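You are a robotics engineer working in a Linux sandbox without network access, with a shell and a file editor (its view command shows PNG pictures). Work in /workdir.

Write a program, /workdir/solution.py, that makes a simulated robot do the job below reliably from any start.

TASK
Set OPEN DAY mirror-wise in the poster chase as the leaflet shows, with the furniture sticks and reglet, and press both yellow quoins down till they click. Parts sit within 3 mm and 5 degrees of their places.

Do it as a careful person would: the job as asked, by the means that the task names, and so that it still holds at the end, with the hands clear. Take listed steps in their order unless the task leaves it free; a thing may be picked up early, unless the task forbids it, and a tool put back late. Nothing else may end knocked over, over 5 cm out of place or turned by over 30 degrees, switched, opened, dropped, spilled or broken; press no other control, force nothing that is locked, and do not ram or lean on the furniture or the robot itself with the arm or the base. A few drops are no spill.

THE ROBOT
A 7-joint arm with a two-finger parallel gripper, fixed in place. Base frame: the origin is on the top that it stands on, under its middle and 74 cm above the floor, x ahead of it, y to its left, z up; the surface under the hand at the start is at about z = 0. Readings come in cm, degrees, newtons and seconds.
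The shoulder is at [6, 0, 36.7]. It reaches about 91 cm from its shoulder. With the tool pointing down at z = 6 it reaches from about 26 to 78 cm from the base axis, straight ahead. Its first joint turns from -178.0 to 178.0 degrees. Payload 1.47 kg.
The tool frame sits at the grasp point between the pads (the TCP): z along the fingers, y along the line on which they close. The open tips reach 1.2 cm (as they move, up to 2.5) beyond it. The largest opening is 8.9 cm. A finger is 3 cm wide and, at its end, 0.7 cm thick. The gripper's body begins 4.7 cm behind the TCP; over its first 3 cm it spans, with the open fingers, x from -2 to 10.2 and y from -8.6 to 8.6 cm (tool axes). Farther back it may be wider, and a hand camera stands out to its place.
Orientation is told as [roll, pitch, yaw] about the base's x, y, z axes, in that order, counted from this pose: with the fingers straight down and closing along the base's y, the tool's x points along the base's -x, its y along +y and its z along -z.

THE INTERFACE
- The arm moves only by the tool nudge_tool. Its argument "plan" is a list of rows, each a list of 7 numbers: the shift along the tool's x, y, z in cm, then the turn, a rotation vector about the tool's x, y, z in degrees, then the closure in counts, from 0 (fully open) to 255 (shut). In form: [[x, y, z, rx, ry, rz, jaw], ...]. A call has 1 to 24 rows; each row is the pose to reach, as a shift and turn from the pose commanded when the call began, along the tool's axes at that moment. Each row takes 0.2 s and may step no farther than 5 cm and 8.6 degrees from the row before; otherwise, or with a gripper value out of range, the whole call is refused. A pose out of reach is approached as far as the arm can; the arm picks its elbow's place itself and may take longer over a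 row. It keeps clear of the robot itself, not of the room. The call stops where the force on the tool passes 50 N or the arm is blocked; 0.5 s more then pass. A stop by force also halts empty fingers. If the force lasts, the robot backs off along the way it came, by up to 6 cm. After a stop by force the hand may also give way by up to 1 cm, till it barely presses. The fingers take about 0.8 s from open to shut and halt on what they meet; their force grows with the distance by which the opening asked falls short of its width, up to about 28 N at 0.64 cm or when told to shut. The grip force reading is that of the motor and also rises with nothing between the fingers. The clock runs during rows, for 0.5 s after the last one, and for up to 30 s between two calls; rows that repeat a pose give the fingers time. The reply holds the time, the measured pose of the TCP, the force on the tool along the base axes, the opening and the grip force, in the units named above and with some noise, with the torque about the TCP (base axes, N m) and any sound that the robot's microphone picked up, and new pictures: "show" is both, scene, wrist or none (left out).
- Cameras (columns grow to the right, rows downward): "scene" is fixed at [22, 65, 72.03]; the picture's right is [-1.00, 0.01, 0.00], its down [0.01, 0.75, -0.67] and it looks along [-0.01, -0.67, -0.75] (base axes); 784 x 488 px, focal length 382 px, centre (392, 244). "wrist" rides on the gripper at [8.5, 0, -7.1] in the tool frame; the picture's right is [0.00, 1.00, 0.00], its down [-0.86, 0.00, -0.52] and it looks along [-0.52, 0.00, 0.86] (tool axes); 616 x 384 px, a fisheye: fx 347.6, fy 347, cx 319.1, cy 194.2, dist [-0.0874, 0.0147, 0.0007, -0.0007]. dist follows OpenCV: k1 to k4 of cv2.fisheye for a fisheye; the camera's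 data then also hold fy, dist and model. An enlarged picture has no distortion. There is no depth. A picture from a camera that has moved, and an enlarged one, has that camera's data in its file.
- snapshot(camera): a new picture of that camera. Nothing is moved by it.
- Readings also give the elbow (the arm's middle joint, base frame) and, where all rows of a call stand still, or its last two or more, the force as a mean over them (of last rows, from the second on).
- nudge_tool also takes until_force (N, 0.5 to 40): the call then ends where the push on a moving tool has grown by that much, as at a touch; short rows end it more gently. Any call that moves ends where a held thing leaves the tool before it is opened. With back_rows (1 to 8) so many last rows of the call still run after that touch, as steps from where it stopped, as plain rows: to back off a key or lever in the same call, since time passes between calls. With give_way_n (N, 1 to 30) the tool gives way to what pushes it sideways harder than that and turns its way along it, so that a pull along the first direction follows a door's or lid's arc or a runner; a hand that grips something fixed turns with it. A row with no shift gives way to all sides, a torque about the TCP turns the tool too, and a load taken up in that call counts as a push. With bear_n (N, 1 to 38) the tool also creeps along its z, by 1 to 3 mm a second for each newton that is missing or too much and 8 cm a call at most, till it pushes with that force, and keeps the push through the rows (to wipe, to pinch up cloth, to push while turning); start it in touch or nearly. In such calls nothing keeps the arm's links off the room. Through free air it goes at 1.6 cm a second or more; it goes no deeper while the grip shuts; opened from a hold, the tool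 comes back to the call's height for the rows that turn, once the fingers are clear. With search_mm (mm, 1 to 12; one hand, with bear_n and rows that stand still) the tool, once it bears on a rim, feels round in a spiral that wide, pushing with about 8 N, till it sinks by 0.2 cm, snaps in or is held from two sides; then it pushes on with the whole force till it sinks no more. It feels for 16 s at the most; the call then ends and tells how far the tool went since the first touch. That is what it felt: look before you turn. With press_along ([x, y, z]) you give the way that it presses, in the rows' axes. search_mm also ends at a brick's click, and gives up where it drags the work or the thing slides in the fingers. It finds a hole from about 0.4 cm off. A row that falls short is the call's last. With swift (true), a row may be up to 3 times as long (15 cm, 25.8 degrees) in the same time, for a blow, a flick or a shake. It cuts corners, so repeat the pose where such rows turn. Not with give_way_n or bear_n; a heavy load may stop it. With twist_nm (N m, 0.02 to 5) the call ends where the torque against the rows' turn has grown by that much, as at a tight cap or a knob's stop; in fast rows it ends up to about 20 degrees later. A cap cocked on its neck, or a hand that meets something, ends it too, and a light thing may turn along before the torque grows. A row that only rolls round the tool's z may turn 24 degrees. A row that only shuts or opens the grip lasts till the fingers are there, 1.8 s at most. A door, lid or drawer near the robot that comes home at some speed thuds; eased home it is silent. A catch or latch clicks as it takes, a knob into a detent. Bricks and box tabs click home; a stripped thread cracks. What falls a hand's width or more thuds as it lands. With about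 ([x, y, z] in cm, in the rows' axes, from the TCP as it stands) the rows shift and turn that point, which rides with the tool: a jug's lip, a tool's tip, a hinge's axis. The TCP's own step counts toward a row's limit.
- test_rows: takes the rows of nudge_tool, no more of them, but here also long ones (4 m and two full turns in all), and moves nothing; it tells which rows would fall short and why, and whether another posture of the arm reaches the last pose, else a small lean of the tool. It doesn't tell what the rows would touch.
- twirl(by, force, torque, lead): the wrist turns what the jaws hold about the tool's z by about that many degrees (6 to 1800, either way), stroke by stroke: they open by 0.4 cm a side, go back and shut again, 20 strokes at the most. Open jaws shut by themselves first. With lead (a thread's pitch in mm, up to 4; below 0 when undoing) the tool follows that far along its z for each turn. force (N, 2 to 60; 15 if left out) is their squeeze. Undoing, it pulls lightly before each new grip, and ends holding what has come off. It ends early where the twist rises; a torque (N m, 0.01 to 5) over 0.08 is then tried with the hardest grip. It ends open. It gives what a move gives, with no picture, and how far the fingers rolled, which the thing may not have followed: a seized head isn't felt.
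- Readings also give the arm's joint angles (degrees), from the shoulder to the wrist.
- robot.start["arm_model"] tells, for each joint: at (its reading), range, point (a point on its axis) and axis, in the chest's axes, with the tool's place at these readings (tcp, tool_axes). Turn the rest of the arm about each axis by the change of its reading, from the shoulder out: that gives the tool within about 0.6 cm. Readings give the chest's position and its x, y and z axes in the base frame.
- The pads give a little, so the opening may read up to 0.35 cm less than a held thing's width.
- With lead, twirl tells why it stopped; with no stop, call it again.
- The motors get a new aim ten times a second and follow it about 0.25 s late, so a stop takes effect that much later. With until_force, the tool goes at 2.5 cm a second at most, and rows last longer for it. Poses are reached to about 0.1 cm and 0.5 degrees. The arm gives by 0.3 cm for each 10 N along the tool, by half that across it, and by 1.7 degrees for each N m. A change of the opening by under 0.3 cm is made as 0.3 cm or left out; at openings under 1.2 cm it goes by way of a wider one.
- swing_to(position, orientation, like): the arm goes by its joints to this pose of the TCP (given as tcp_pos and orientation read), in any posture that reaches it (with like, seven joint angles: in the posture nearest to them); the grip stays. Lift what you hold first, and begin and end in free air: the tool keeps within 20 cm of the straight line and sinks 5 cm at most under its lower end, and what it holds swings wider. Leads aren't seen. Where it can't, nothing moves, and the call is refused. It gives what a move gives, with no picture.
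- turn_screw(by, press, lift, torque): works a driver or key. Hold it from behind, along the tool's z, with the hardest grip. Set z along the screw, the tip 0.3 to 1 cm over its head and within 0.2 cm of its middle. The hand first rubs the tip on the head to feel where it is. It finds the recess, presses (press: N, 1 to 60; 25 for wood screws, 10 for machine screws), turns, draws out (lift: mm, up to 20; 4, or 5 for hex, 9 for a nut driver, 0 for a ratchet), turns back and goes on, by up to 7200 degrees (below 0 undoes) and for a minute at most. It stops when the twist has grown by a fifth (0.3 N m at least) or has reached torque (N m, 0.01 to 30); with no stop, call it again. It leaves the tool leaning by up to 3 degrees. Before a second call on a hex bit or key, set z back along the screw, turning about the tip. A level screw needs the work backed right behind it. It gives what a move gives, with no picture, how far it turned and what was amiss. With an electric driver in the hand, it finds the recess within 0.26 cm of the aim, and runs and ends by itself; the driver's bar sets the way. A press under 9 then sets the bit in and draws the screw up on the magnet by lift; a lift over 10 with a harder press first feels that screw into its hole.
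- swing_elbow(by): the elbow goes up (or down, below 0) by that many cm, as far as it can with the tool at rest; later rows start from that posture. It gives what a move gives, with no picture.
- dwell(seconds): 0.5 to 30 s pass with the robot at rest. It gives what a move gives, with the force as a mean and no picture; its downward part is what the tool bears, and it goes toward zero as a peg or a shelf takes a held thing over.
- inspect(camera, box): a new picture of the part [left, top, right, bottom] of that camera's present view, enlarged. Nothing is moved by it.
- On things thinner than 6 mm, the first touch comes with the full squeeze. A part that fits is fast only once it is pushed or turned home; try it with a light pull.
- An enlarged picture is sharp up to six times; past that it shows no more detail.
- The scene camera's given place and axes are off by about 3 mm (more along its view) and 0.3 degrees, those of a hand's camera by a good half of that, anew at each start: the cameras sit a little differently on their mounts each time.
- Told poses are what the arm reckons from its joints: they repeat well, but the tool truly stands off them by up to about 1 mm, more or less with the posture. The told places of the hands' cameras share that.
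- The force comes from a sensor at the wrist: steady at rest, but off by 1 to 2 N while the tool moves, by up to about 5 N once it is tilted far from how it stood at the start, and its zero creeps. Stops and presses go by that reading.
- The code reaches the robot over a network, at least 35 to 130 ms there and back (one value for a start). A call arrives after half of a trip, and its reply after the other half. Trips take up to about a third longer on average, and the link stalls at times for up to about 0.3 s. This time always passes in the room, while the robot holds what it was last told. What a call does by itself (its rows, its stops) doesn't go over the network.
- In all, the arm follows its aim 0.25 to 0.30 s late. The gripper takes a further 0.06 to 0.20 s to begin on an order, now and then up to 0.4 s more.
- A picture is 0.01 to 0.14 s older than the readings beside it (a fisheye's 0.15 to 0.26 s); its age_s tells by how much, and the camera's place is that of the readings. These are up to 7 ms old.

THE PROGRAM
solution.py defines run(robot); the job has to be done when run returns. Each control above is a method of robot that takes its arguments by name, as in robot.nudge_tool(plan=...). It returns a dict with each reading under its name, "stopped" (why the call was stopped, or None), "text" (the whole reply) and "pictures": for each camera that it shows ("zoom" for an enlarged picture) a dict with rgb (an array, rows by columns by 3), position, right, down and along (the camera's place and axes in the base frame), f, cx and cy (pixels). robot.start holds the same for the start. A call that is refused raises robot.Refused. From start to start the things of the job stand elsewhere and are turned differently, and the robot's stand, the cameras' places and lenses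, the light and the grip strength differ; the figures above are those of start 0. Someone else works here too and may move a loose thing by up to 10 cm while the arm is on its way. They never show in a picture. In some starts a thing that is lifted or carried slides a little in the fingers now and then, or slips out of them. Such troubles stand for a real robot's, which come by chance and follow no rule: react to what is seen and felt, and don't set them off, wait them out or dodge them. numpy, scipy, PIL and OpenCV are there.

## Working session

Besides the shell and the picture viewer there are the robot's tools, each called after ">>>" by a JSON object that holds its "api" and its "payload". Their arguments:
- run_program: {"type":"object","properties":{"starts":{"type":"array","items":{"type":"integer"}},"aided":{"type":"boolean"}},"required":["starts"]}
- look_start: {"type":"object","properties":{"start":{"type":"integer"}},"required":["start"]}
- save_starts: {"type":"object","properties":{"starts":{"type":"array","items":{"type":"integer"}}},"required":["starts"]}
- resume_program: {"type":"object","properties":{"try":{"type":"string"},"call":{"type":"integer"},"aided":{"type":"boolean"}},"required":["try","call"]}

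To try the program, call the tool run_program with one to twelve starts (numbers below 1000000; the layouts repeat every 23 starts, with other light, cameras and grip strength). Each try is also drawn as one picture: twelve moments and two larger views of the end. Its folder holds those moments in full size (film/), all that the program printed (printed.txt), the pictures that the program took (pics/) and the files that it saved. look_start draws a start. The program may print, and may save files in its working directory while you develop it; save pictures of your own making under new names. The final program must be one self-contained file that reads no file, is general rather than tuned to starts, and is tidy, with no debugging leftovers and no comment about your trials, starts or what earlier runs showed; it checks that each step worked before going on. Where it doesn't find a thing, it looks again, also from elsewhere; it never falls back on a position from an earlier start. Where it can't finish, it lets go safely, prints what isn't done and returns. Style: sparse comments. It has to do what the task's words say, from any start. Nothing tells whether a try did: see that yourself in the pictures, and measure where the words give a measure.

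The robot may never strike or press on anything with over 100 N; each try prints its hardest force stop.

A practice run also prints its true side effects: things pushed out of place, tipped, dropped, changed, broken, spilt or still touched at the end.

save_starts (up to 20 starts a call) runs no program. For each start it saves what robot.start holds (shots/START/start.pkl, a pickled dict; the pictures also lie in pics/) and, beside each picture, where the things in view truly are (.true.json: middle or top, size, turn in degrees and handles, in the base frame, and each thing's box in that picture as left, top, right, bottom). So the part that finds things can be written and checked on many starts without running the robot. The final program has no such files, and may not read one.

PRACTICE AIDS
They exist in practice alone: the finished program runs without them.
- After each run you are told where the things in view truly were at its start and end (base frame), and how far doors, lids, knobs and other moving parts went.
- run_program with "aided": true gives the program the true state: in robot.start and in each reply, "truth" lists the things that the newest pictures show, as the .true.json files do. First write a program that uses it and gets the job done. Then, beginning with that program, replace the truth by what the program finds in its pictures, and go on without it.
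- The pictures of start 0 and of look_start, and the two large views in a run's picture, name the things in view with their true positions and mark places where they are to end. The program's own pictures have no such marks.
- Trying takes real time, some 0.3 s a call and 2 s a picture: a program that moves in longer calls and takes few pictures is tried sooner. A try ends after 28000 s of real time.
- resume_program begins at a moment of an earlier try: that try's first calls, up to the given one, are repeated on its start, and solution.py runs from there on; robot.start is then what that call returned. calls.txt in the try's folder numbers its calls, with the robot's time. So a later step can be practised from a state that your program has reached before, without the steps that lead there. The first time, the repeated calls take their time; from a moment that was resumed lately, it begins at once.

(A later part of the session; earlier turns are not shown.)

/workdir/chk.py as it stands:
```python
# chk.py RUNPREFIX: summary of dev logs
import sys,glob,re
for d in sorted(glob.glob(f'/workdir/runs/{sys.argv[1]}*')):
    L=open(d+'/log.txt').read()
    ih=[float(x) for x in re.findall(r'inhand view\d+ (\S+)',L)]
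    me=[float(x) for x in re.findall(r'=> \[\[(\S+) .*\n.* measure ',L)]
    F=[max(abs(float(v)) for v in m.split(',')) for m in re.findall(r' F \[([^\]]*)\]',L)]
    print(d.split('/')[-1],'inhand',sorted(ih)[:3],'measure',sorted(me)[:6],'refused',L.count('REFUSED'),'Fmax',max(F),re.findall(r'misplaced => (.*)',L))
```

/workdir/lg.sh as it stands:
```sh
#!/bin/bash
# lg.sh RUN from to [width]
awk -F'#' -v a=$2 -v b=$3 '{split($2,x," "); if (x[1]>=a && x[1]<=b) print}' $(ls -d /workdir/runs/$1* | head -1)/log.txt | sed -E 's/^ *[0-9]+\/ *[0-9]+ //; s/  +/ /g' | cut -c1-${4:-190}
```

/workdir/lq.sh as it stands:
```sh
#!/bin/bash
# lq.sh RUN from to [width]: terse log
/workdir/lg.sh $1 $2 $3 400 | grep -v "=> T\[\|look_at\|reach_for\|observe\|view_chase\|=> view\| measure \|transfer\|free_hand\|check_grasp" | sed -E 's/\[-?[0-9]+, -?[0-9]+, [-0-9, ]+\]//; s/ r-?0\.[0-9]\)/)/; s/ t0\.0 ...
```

>>> {"api": "run_program", "payload": {"starts": [43,49,38,39,42,40,32,33]}}

```text
start 43: the program ran to its end; ended at 879 s after 589 calls; force stops 0; side effects: none; picture: runs/023_start43/film.png
truly, at the start (base frame, cm): poster chase middle [47.2, 8.5, 1.0], turned 175.0 degrees; letter o block middle [84.7, -6.3, 1.2], turned 117.0 degrees; letter p block middle [57.1, -7.9, 1.2], turned 130.0 degrees; letter e block middle [89.0, 1.3, 1.2], turned -141.0 degrees; letter n block middle [73.4, 10.4, 1.2], turned 47.0 degrees; letter d block middle [71.2, -5.4, 1.2], turned -32.0 degrees; letter a block middle [67.0, 20.4, 1.2], turned -44.0 degrees; letter y block middle [49.4, -11.5, 1.2], turned -88.0 degrees; short furniture stick middle [16.6, 13.3, 0.8], turned 62.0 degrees; short furniture stick middle [27.6, 22.8, 0.8], turned -4.0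 degrees; thin reglet middle [27.9, 12.3, 0.8], turned 121.0 degrees; long furniture stick middle [22.9, -5.9, 0.8], turned -70.0 degrees; long quoin middle [33.0, -6.5, 0.6], turned -146.0 degrees; short quoin middle [52.9, 23.3, 0.6], turned 127.0 degrees; leaflet middle [47.8, -26.8, 13.3], turned -179.0 degrees; relief ink tin middle [1.0, -32.0, 2.8], turned 165.0 degrees
truly, at the end (base frame, cm): poster chase middle [47.2, 8.5, 1.0], turned 175.0 degrees; letter o block middle [43.6, 5.1, 1.6], turned 175.0 degrees; letter p block middle [47.1, 4.8, 1.6], turned 175.0 degrees; letter e block middle [50.1, 4.6, 1.6], turned 175.0 degrees; letter n block middle [53.3, 4.3, 1.6], turned -5.0 degrees; letter d block middle [44.3, 11.0, 1.6], turned 175.0 degrees; letter a block middle [48.8, 10.7, 1.6], turned 175.0 degrees; letter y block middle [53.4, 10.3, 1.6], turned 175.0 degrees; short furniture stick middle [48.1, 1.4, 1.2], turned -5.0 degrees; short furniture stick middle [49.2, 14.0, 1.2], turned -5.0 degrees; thin reglet middle [48.7, 7.7, 1.2], turned 175.0 degrees; long furniture stick middle [41.2, 9.1, 1.2], turned 85.0 degrees; long quoin middle [49.3, 15.6, 1.5], turned -5.0 degrees; short quoin middle [39.7, 9.2, 1.5], turned 175.0 degrees; letter b block middle [63.0, 0.9, 1.2], turned -176.0 degrees; leaflet middle [47.8, -26.8, 13.3], turned -179.0 degrees
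truly, parts that move: proof press carriage slides from 0 (shut) to 600 (open) mm: 0 at the start, 0 to 0 on the way, 0 at the end; proof press roller turns from 0 (shut) to 360 (open) degrees: 0 at the start, 0 to 0 on the way, 0 at the end
the held thing left the tool; the commanded pose is now the measured one; looking again
OPEN DAY is set and locked
done 13/13, clock 879, real 886, calls 589

start 49: the program ran to its end; ended at 793 s after 544 calls; force stops 0; side effects: none; picture: runs/023_start49/film.png
truly, at the start (base frame, cm): poster chase middle [46.0, 9.0, 1.0], turned 180.0 degrees; letter o block middle [62.5, 9.5, 1.2], turned -24.0 degrees; letter p block middle [72.0, 22.0, 1.2], turned 127.0 degrees; letter e block middle [85.6, -11.6, 1.2], turned -146.0 degrees; letter n block middle [65.4, -9.5, 1.2], turned 80.0 degrees; letter d block middle [74.2, -8.4, 1.2], turned 148.0 degrees; letter a block middle [52.4, 24.2, 1.2], turned 149.0 degrees; letter y block middle [73.5, 9.1, 1.2], turned -169.0 degrees; short furniture stick middle [25.9, -4.2, 0.8], turned -55.0 degrees; short furniture stick middle [26.8, 17.0, 0.8], turned -170.0 degrees; thin reglet middle [54.3, -5.7, 0.8], turned -11.0 degrees; long furniture stick middle [20.6, 4.9, 0.8], turned -179.0 degrees; long quoin middle [12.9, 26.3, 0.6], turned 121.0 degrees; short quoin middle [15.7, 17.7, 0.6], turned -121.0 degrees; leaflet middle [35.3, -24.5, 13.3], turned -177.0 degrees; letter b block middle [63.0, 0.9, 1.2], turned -176.0 degrees
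truly, at the end (base frame, cm): poster chase middle [46.0, 9.0, 1.0], turned 180.0 degrees; letter o block middle [42.7, 5.3, 1.6], turned 0.0 degrees; letter p block middle [46.1, 5.3, 1.6], turned 180.0 degrees; letter e block middle [49.2, 5.3, 1.6], turned 180.0 degrees; letter n block middle [52.4, 5.3, 1.6], turned 0.0 degrees; letter d block middle [42.9, 11.2, 1.6], turned 180.0 degrees; letter a block middle [47.4, 11.3, 1.6], turned 180.0 degrees; letter y block middle [52.0, 11.3, 1.6], turned 180.0 degrees; short furniture stick middle [47.5, 14.6, 1.2], turned 0.0 degrees; short furniture stick middle [47.5, 1.9, 1.2], turned 180.0 degrees; thin reglet middle [47.5, 8.2, 1.2], turned 0.0 degrees; long furniture stick middle [40.0, 9.0, 1.2], turned -90.0 degrees; long quoin middle [47.5, 16.2, 1.5], turned 180.0 degrees; short quoin middle [38.4, 9.0, 1.5], turned -180.0 degrees; letter b block middle [63.0, 0.9, 1.2], turned -176.0 degrees; leaflet middle [35.3, -24.5, 13.3], turned -177.0 degrees
truly, parts that move: proof press carriage slides from 0 (shut) to 600 (open) mm: 0 at the start, 0 to 0 on the way, 0 at the end; proof press roller turns from 0 (shut) to 360 (open) degrees: 0 at the start, 0 to 0 on the way, 0 at the end
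OPEN DAY is set and locked
done 13/13, clock 793, real 811, calls 544

start 38: the program ran to its end; ended at 963 s after 637 calls; force stops 0; side effects: none; picture: runs/023_start38/film.png
truly, at the start (base frame, cm): poster chase middle [41.1, -34.2, 1.0], turned -44.0 degrees; letter o block middle [19.1, -5.5, 1.2], turned 89.0 degrees; letter p block middle [21.2, -32.3, 1.2], turned -84.0 degrees; letter e block middle [33.7, 1.2, 1.2], turned 169.0 degrees; letter n block middle [27.5, 13.4, 1.2], turned -89.0 degrees; letter d block middle [15.2, -19.2, 1.2], turned 15.0 degrees; letter a block middle [22.3, -14.8, 1.2], turned 78.0 degrees; letter y block middle [40.0, -5.0, 1.2], turned -101.0 degrees; short furniture stick middle [62.8, -55.8, 0.8], turned -60.0 degrees; short furniture stick middle [51.1, -22.8, 0.8], turned 147.0 degrees; thin reglet middle [37.8, -52.9, 0.8], turned -56.0 degrees; long furniture stick middle [67.5, -44.3, 0.8], turned 76.0 degrees; long quoin middle [29.8, -43.7, 0.6], turned 59.0 degrees; short quoin middle [60.1, -38.1, 0.6], turned 51.0 degrees; leaflet middle [62.6, -5.4, 13.3], turned -45.0 degrees; letter b block middle [32.6, -12.6, 1.2], turned -41.0 degrees
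truly, at the end (base frame, cm): poster chase middle [41.1, -34.2, 1.0], turned -44.0 degrees; letter o block middle [46.1, -33.9, 1.6], turned -44.0 degrees; letter p block middle [43.6, -31.4, 1.6], turned -44.0 degrees; letter e block middle [41.4, -29.3, 1.6], turned -44.0 degrees; letter n block middle [39.1, -27.0, 1.6], turned 136.0 degrees; letter d block middle [41.8, -38.0, 1.6], turned -44.0 degrees; letter a block middle [38.6, -34.8, 1.6], turned -44.0 degrees; letter y block middle [35.3, -31.6, 1.6], turned -44.0 degrees; short furniture stick middle [36.1, -37.1, 1.2], turned -44.0 degrees; short furniture stick middle [45.0, -28.1, 1.2], turned 136.0 degrees; thin reglet middle [40.6, -32.6, 1.2], turned -44.0 degrees; long furniture stick middle [45.4, -38.4, 1.2], turned -134.0 degrees; long quoin middle [35.0, -38.3, 1.5], turned 136.0 degrees; short quoin middle [46.5, -39.5, 1.5], turned -44.0 degrees; letter b block middle [32.6, -12.6, 1.2], turned -41.0 degrees; leaflet middle [62.6, -5.4, 13.3], turned -45.0 degrees
the short stick is not where it was; looking again
the foot stick met something on its way down; looking again
OPEN DAY is set and locked
done 13/13, clock 963, real 937, calls 637

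start 39: the program ran to its end; ended at 263 s after 165 calls; force stops 0; side effects: none; picture: runs/023_start39/film.png
truly, at the start (base frame, cm): poster chase middle [47.9, -12.9, 1.0], turned 131.0 degrees; letter o block middle [61.7, -50.8, 1.2], turned 73.0 degrees; letter p block middle [77.5, -42.3, 1.2], turned 107.0 degrees; letter e block middle [67.5, -34.6, 1.2], turned 75.0 degrees; letter n block middle [37.0, -29.2, 1.2], turned -121.0 degrees; letter d block middle [50.2, -43.8, 1.2], turned -82.0 degrees; letter a block middle [66.8, -9.7, 1.2], turned 141.0 degrees; letter y block middle [56.1, -34.5, 1.2], turned 125.0 degrees; short furniture stick middle [43.5, 7.8, 0.8], turned 44.0 degrees; short furniture stick middle [23.5, 12.7, 0.8], turned 154.0 degrees; thin reglet middle [26.2, -0.9, 0.8], turned 136.0 degrees; long furniture stick middle [20.4, -11.7, 0.8], turned 53.0 degrees; long quoin middle [32.6, 14.7, 0.6], turned -164.0 degrees; short quoin middle [52.8, 5.3, 0.6], turned -97.0 degrees; letter b block middle [52.3, -29.8, 1.2], turned 139.0 degrees; leaflet middle [25.9, -44.5, 13.3], turned 134.0 degrees
truly, at the end (base frame, cm): poster chase middle [47.9, -12.9, 1.0], turned 131.0 degrees; letter o block middle [61.7, -50.8, 1.2], turned 73.0 degrees; letter p block middle [81.6, -50.8, 1.2], turned 113.0 degrees; letter e block middle [47.2, -17.7, 1.6], turned 131.0 degrees; letter n block middle [49.3, -20.2, 1.6], turned -49.0 degrees; letter d block middle [50.2, -43.8, 1.2], turned -82.0 degrees; letter a block middle [66.8, -9.7, 1.2], turned 141.0 degrees; letter y block middle [56.1, -34.5, 1.2], turned 125.0 degrees; short furniture stick middle [43.5, -18.6, 1.2], turned -49.0 degrees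; short furniture stick middle [23.5, 12.7, 0.8], turned 154.0 degrees; thin reglet middle [26.2, -0.9, 0.8], turned 136.0 degrees; long furniture stick middle [20.4, -11.7, 0.8], turned 53.0 degrees; long quoin middle [32.6, 14.7, 0.6], turned -164.0 degrees; short quoin middle [52.8, 5.3, 0.6], turned -97.0 degrees; letter b block middle [52.3, -29.8, 1.2], turned 139.0 degrees; letter v block middle [76.3, -28.9, 1.2], turned 137.0 degrees
the fingertips did not find the P; looking again
there is no way to get at the P; looking again
there is no way to get at the P; looking again
there is no way to get at the P; looking again
there is no way to get at the P; looking again
there is no way to get at the P; looking again
not done: letter P, letter O, reglet, letter Y, letter A, letter D, foot stick, side stick, long quoin, short quoin
too many troubles
done 3/13, clock 264, real 318, calls 165

start 42: the program ran to its end; ended at 873 s after 589 calls; force stops 0; side effects: none; picture: runs/023_start42/film.png
truly, at the start (base frame, cm): poster chase middle [42.4, 13.5, 1.0], turned 180.0 degrees; letter o block middle [67.7, 30.5, 1.2], turned 137.0 degrees; letter p block middle [64.0, 2.9, 1.2], turned 27.0 degrees; letter e block middle [42.3, 29.7, 1.2], turned 158.0 degrees; letter n block middle [67.6, 11.3, 1.2], turned -52.0 degrees; letter d block middle [56.1, -3.3, 1.2], turned 96.0 degrees; letter a block middle [81.0, 9.2, 1.2], turned 120.0 degrees; letter y block middle [58.0, 23.2, 1.2], turned -41.0 degrees; short furniture stick middle [30.7, 27.9, 0.8], turned -171.0 degrees; short furniture stick middle [43.4, -5.0, 0.8], turned 32.0 degrees; thin reglet middle [16.9, 10.3, 0.8], turned -122.0 degrees; long furniture stick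 middle [8.0, 24.2, 0.8], turned -179.0 degrees; long quoin middle [18.6, 31.0, 0.6], turned 7.0 degrees; short quoin middle [27.3, -1.4, 0.6], turned -24.0 degrees; leaflet middle [43.7, -21.8, 13.3], turned -178.0 degrees; letter b block middle [58.0, 5.9, 1.2], turned -176.0 degrees
truly, at the end (base frame, cm): poster chase middle [42.4, 13.5, 1.0], turned 180.0 degrees; letter o block middle [39.0, 9.8, 1.6], turned 180.0 degrees; letter p block middle [42.5, 9.8, 1.6], turned 180.0 degrees; letter e block middle [45.6, 9.8, 1.6], turned 180.0 degrees; letter n block middle [48.8, 9.8, 1.6], turned 0.0 degrees; letter d block middle [39.3, 15.7, 1.6], turned 180.0 degrees; letter a block middle [43.8, 15.7, 1.6], turned 180.0 degrees; letter y block middle [48.4, 15.7, 1.6], turned 180.0 degrees; short furniture stick middle [43.9, 6.4, 1.2], turned 180.0 degrees; short furniture stick middle [43.9, 19.1, 1.2], turned 0.0 degrees; thin reglet middle [43.9, 12.7, 1.2], turned 180.0 degrees; long furniture stick middle [36.4, 13.5, 1.2], turned -90.0 degrees; long quoin middle [43.9, 20.7, 1.5], turned 0.0 degrees; short quoin middle [34.8, 13.5, 1.5], turned 0.0 degrees; letter b block middle [58.0, 5.9, 1.2], turned -176.0 degrees; leaflet middle [43.7, -21.8, 13.3], turned -178.0 degrees
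truly, parts that move: proof press carriage slides from 0 (shut) to 600 (open) mm: 0 at the start, 0 to 0 on the way, 0 at the end; proof press roller turns from 0 (shut) to 360 (open) degrees: 0 at the start, 0 to 0 on the way, 0 at the end
stopped in row 5: the held thing left the tool; the commanded pose is now the measured one; looking again
the held thing left the tool; the commanded pose is now the measured one; looking again
OPEN DAY is set and locked
done 13/13, clock 873, real 879, calls 589

start 40: the program ran to its end; ended at 819 s after 552 calls; force stops 0; side effects: none; picture: runs/023_start40/film.png
truly, at the start (base frame, cm): poster chase middle [33.2, 31.8, 1.0], turned -135.0 degrees; letter o block middle [53.1, 53.1, 1.2], turned -108.0 degrees; letter p block middle [60.9, 44.3, 1.2], turned 156.0 degrees; letter e block middle [56.9, 64.7, 1.2], turned -60.0 degrees; letter n block middle [34.6, 57.1, 1.2], turned -60.0 degrees; letter d block middle [73.7, 39.3, 1.2], turned -173.0 degrees; letter a block middle [29.5, 49.4, 1.2], turned 59.0 degrees; letter y block middle [39.9, 52.2, 1.2], turned 144.0 degrees; short furniture stick middle [15.2, 31.6, 0.8], turned 132.0 degrees; short furniture stick middle [20.6, 40.2, 0.8], turned -140.0 degrees; thin reglet middle [16.8, 8.7, 0.8], turned -135.0 degrees; long furniture stick middle [44.3, 19.2, 0.8], turned -161.0 degrees; long quoin middle [30.0, 15.1, 0.6], turned -43.0 degrees; short quoin middle [7.4, 24.0, 0.6], turned -171.0 degrees; leaflet middle [59.3, 7.6, 13.3], turned -138.0 degrees; letter b block middle [51.0, 38.1, 1.2], turned -131.0 degrees
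truly, at the end (base frame, cm): poster chase middle [33.2, 31.8, 1.0], turned -135.0 degrees; letter o block middle [33.5, 26.9, 1.6], turned 45.0 degrees; letter p block middle [35.9, 29.3, 1.6], turned -135.0 degrees; letter e block middle [38.1, 31.5, 1.6], turned -135.0 degrees; letter n block middle [40.4, 33.8, 1.6], turned -135.0 degrees; letter d block middle [29.5, 31.2, 1.6], turned -135.0 degrees; letter a block middle [32.6, 34.4, 1.6], turned -135.0 degrees; letter y block middle [35.9, 37.7, 1.6], turned -135.0 degrees; short furniture stick middle [30.3, 36.9, 1.2], turned 45.0 degrees; short furniture stick middle [39.3, 27.9, 1.2], turned -135.0 degrees; thin reglet middle [34.8, 32.4, 1.2], turned 45.0 degrees; long furniture stick middle [28.9, 27.6, 1.2], turned -45.0 degrees; long quoin middle [29.2, 38.0, 1.5], turned 45.0 degrees; short quoin middle [27.9, 26.5, 1.5], turned -135.0 degrees; letter b block middle [51.0, 38.1, 1.2], turned -131.0 degrees; leaflet middle [59.3, 7.6, 13.3], turned -138.0 degrees
truly, parts that move: proof press carriage slides from 0 (shut) to 600 (open) mm: 0 at the start, 0 to 0 on the way, 0 at the end; proof press roller turns from 0 (shut) to 360 (open) degrees: 0 at the start, 0 to 0 on the way, 0 at the end; proof press bearing slides from 0 (shut) to 8 (open) mm: -0 at the start, -0 to -0 on the way, -0 at the end
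OPEN DAY is set and locked
done 13/13, clock 819, real 802, calls 552

start 32: the program ran to its end; ended at 940 s after 639 calls; force stops 0; side effects: none; picture: runs/023_start32/film.png
truly, at the start (base frame, cm): poster chase middle [49.0, 4.9, 1.0], turned 89.0 degrees; letter o block middle [42.4, 22.2, 1.2], turned 95.0 degrees; letter p block middle [65.1, -2.9, 1.2], turned -147.0 degrees; letter e block middle [72.7, 13.9, 1.2], turned 109.0 degrees; letter n block middle [74.9, 4.7, 1.2], turned 75.0 degrees; letter d block middle [85.5, 12.4, 1.2], turned 140.0 degrees; letter a block middle [68.9, 32.3, 1.2], turned 92.0 degrees; letter y block middle [49.2, 34.4, 1.2], turned 158.0 degrees; short furniture stick middle [26.5, 24.7, 0.8], turned 110.0 degrees; short furniture stick middle [34.2, 20.8, 0.8], turned -76.0 degrees; thin reglet middle [21.5, 13.6, 0.8], turned -174.0 degrees; long furniture stick middle [29.0, 2.9, 0.8], turned -101.0 degrees; long quoin middle [57.7, 21.1, 0.6], turned -86.0 degrees; short quoin middle [13.7, 29.0, 0.6], turned -61.0 degrees; letter b block middle [63.0, 10.9, 1.2], turned -176.0 degrees; leaflet middle [46.7, -18.2, 13.3], turned 179.0 degrees
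truly, at the end (base frame, cm): poster chase middle [49.0, 4.9, 1.0], turned 89.0 degrees; letter o block middle [45.3, 8.2, 1.6], turned 89.0 degrees; letter p block middle [45.3, 4.8, 1.6], turned 89.0 degrees; letter e block middle [45.3, 1.7, 1.6], turned 89.0 degrees; letter n block middle [45.2, -1.5, 1.6], turned -91.0 degrees; letter d block middle [51.3, 8.0, 1.6], turned 89.0 degrees; letter a block middle [51.2, 3.5, 1.6], turned 89.0 degrees; letter y block middle [51.1, -1.1, 1.6], turned 89.0 degrees; short furniture stick middle [41.9, 3.5, 1.2], turned 89.0 degrees; short furniture stick middle [54.5, 3.4, 1.2], turned -91.0 degrees; thin reglet middle [48.2, 3.4, 1.2], turned -91.0 degrees; long furniture stick middle [49.0, 11.0, 1.2], turned 179.0 degrees; long quoin middle [56.2, 3.3, 1.5], turned 89.0 degrees; short quoin middle [49.1, 12.5, 1.5], turned 89.0 degrees; letter b block middle [63.0, 10.9, 1.2], turned -176.0 degrees; leaflet middle [46.7, -18.2, 13.3], turned 179.0 degrees
truly, parts that move: proof press carriage slides from 0 (shut) to 600 (open) mm: 0 at the start, 0 to 0 on the way, 0 at the end; proof press roller turns from 0 (shut) to 360 (open) degrees: 0 at the start, 0 to 0 on the way, 0 at the end
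the short stick is not where it was; looking again
the held thing left the tool; the commanded pose is now the measured one; looking again
stopped in row 4: the held thing left the tool; the commanded pose is now the measured one; looking again
the held thing left the tool; the commanded pose is now the measured one; looking again
OPEN DAY is set and locked
done 13/13, clock 940, real 946, calls 639

start 33: the program ran to its end; ended at 897 s after 576 calls; force stops 0; side effects: none; picture: runs/023_start33/film.png
truly, at the start (base frame, cm): poster chase middle [46.0, 19.0, 1.0], turned 180.0 degrees; letter o block middle [54.9, 35.1, 1.2], turned -64.0 degrees; letter p block middle [85.8, 13.4, 1.2], turned -19.0 degrees; letter e block middle [75.1, 14.8, 1.2], turned 66.0 degrees; letter n block middle [72.9, 3.7, 1.2], turned -163.0 degrees; letter d block middle [61.8, 27.6, 1.2], turned 27.0 degrees; letter a block middle [40.5, 34.5, 1.2], turned 85.0 degrees; letter y block middle [66.2, 20.5, 1.2], turned 87.0 degrees; short furniture stick middle [24.5, 35.2, 0.8], turned 175.0 degrees; short furniture stick middle [41.2, -1.2, 0.8], turned 136.0 degrees; thin reglet middle [27.2, 6.2, 0.8], turned -47.0 degrees; long furniture stick middle [19.0, 7.7, 0.8], turned -92.0 degrees; long quoin middle [9.9, 29.4, 0.6], turned 136.0 degrees; short quoin middle [22.2, 20.2, 0.6], turned -30.0 degrees; leaflet middle [52.1, -18.2, 13.3], turned -179.0 degrees; letter b block middle [63.0, 10.9, 1.2], turned -176.0 degrees
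truly, at the end (base frame, cm): poster chase middle [46.0, 19.0, 1.0], turned 180.0 degrees; letter o block middle [42.7, 15.3, 1.6], turned 180.0 degrees; letter p block middle [46.1, 15.3, 1.6], turned 180.0 degrees; letter e block middle [49.2, 15.3, 1.6], turned 180.0 degrees; letter n block middle [52.4, 15.3, 1.6], turned 180.0 degrees; letter d block middle [42.9, 21.2, 1.6], turned 180.0 degrees; letter a block middle [47.4, 21.2, 1.6], turned 180.0 degrees; letter y block middle [52.0, 21.2, 1.6], turned 180.0 degrees; short furniture stick middle [47.5, 24.6, 1.2], turned 180.0 degrees; short furniture stick middle [47.5, 11.9, 1.2], turned 180.0 degrees; thin reglet middle [47.5, 18.2, 1.2], turned 0.0 degrees; long furniture stick middle [40.0, 19.0, 1.2], turned -90.0 degrees; long quoin middle [47.5, 26.2, 1.5], turned 0.0 degrees; short quoin middle [38.4, 19.0, 1.5], turned -180.0 degrees; letter b block middle [63.0, 10.9, 1.2], turned -176.0 degrees; leaflet middle [52.1, -18.2, 13.3], turned -179.0 degrees
truly, parts that move: proof press carriage slides from 0 (shut) to 600 (open) mm: 0 at the start, 0 to 0 on the way, 0 at the end; proof press roller turns from 0 (shut) to 360 (open) degrees: 0 at the start, 0 to 0 on the way, 0 at the end
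the E is not where it was; looking again
OPEN DAY is set and locked
done 13/13, clock 897, real 856, calls 576
```

```bash
cd /workdir; cp -r src src_v023; n=$(grep "did not find the P" runs/023_start39/log.txt | sed -E 's/.*#([0-9]+) .*/\1/'); ./lq.sh 023_start39 $((n-7)) $((n+6)) | cut -c1-140; n=$(grep "foot stick met" runs/023_start38/log.txt | sed -E 's/.*#([0-9]+) .*/\1/');  ./lq.sh 023_start38 $((n-5)) $n;  ./lg.sh 023_start38 $n $((n+16)) | grep " measure "| tail -4;  ./lg.sh 023_start38 $((n-130)) $n | grep "inspect =>"; python3 chk.py 023 | cut -c1-200
```

```text
#134 . nudge 1 H(44.66,-14.75,12.18 h-49.6) w 8.88  
#135 recognise view37 [ 47.16 -17.71 1.55] => [[0.99 E P(47.14,-17.74,1.55 y130.6)] [0.65 E P(47.64,-18.34,1.55 y-49.5)]]
#135 inspect => [ 0.09 0.04 -0. 0.01 -0.01 0.16]
#135 advance 
#135 pick PP(77.50,-42.43,1.15 y107.0) letter P
#135 !! TROUBLE there is no room to take the P
#135 slide PP(77.50,-42.43,1.15 y107.0)
#136 . nudge 1 H(44.66,-14.75,12.17 h-49.6) w 0.0  
#137 . swing 0 H(73.00,-39.84,11.04 h-30.0 l41.9) w 0.0  
#137 sight PP(77.50,-42.43,1.15 y107.0)
#138 recognise view38 [ 77.5 -42.43 1.15] => [[0.97 P P(77.46,-42.34,1.15 y106.9)] [0.63 B P(76.36,-41.66,1.15 y17.2)] [0.49 B P(76.94,-43.5
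#139 . nudge 24 5.0 H(77.05,-42.21,5.85 h-30.0 l42.0) w 0.0  
#140 . nudge 13 3.0 H(77.02,-42.18,4.61 h-30.0 l42.0) w 0.0  
#141 . nudge 6 H(72.93,-39.81,10.51 h-30.0 l42.1) w 0.0  
#141 !! TROUBLE the fingertips did not find the P
#141 recover 
#142 . dwell 0 H(72.94,-39.82,10.48 h-30.0 l42.0) w 0.0  
#142 look_round [ 77.06 -42.17 5.12]
#143 . swing 0 H(69.31,-37.48,26.72 h-30.6 l30.1) w 0.0  
#144 . nudge 1 H(69.29,-37.50,26.67 h-30.7 l30.1) w 8.88  
#145 recognise view39 [ 81.78 -50.69 1. ] => [[0.95 P P(81.67,-50.74,1.15 y113.3)] [0.54 B P(81.26,-51.95,1.15 y-156.6)] [0.47 B P(81.25,-51
#145 advance 
#145 pick PP(81.67,-50.74,1.15 y113.3) letter P
#145 !! TROUBLE there is no room to take the P
#145 slide PP(81.67,-50.74,1.15 y113.3)
#145 !! TROUBLE there is no way to get at the P
#145 recover 
#146 . dwell 0 H(69.29,-37.50,26.67 h-30.7 l30.1) w 8.88  
#146 look_round [ 69.29 -37.5 26.66]
#147 . swing 0 H(69.53,-37.53,28.21 h-30.6 l10.1) w 8.88  
#399 . swing 0 H(36.23,-37.65,8.17 h-44.7) w 1.6  
#400 fit [-0.11 -0.01 0. 0. -0. 0.06] 0.76
#401 inhand view90 0.85 [ 0.07 -0.07 -0.02 0. -0.03 0.03] 0.87 [ 0.07 -0.07 0.01 0. -0.3 0.05]
#402 . nudge 2 H(36.23,-37.53,7.02 h-44.6) w 1.6  
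#403 . nudge 7 5.0 H(36.25,-37.50,6.01 h-44.6) w 1.6  stopped in row 6: F 
#404 . nudge 2 H(36.19,-37.57,8.13 h-44.6) w 1.6  
#404 !! TROUBLE the foot stick met something on its way down
#404 recover 
#417 measure view93 YP(35.34,-31.58,1.55 y-44.4 t0.0) => P(35.02,-31.85,1.55 y-44.3 t0.0)
#417 measure view93 AP(38.63,-34.80,1.55 y-44.4 t0.0) => P(38.63,-34.82,1.55 y-44.2 t0.0)
#417 measure view93 DP(41.81,-37.91,1.55 y-44.4 t0.0) => P(41.87,-37.98,1.55 y-44.5 t0.0)
#419 measure view94 YP(35.31,-31.54,1.55 y-44.5 t0.0) => P(34.98,-31.88,1.55 y-44.6 t0.0)
#279 inspect => [-0.01 -1.02 0. 0.01 0.01 -0.2 ]
#288 inspect => [ 0. -0.02 0. 0.01 0.01 -0.17]
#322 inspect => [ 0.02 -0.98 0. 0.01 0.01 0.08]
#331 inspect => [ 0.03 -0.07 0. 0.01 0.01 0.23]
#365 inspect => [ 0.02 -1.05 -0. 0.01 0.01 0.23]
#374 inspect => [ 0.01 -0.01 -0. 0.01 0.01 0.12]
023_start32 inhand [0.68, 0.88, 0.92] measure [0.15, 0.16, 0.22, 0.23, 0.47, 0.58] refused 0 Fmax 5.0 ['[]', '[]', '[]', '[]']
023_start33 inhand [0.81, 0.85, 0.86] measure [0.61, 0.66, 0.68, 0.68, 0.68, 0.69] refused 2 Fmax 3.5 ['[]', '[]']
023_start38 inhand [0.67, 0.84, 0.85] measure [0.19, 0.41, 0.45, 0.47, 0.49, 0.5] refused 1 Fmax 3.0 ['[]', '[[letter Y P(34.98,-31.88,1.55 y-44.6 t0.0)]]', '[]', '[]']
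023_start39 inhand [0.9, 0.91, 0.96] measure [0.89, 0.89, 0.92, 0.94, 0.96, 0.97] refused 0 Fmax 3.0 ['[]']
023_start40 inhand [0.7, 0.83, 0.85] measure [0.2, 0.26, 0.68, 0.72, 0.73, 0.74] refused 2 Fmax 3.2 ['[]', '[]']
023_start42 inhand [0.86, 0.87, 0.87] measure [0.27, 0.32, 0.39, 0.64, 0.7, 0.73] refused 1 Fmax 5.0 ['[]', '[]', '[]']
023_start43 inhand [0.7, 0.7, 0.85] measure [0.1, 0.31, 0.53, 0.68, 0.68, 0.69] refused 0 Fmax 4.8 ['[]', '[]', '[]']
023_start49 inhand [0.85, 0.86, 0.86] measure [0.09, 0.13, 0.51, 0.53, 0.65, 0.67] refused 1 Fmax 3.2 ['[]', '[]']
```

```bash
cd /workdir && ls && wc -l src/*.py && cat build.sh
```

```text
__pycache__
build.sh
chk.py
dev.py
e1.py
e2.py
ed.py
glyphs.py
lg.sh
lq.sh
m2.py
meas.py
mont.py
my
off.py
ov.py
pics
runs
shots
solution.py
src
src_v015
src_v019
src_v023
start0
t_a.py
t_all.py
t_cal.py
t_cal2.py
t_hand.py
t_m.py
t_mc.py
t_plan.py
t_q.py
t_r.py
t_rec.py
t_survey.py
t_tin.py
xlib.py
  298 src/1_model.py
  486 src/2_vision.py
  249 src/3_arm.py
  433 src/4_bench.py
  565 src/5_job.py
 2031 total
#!/bin/bash
# build.sh [dev.py [state.pkl]]
cd /workdir; cat src/[0-9]_*.py $1 > solution.py
if [ -n "$2" ]; then python3 -c "
import base64,zlib,sys
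print('import base64,zlib\n_RESUME = zlib.decompress(base64.b64decode(%r))' % base64.b64encode(zlib.compress(open('$2','rb').read())))" >> solution.py; fi
python3 -m py_compile solution.py && wc -l solution.py
```

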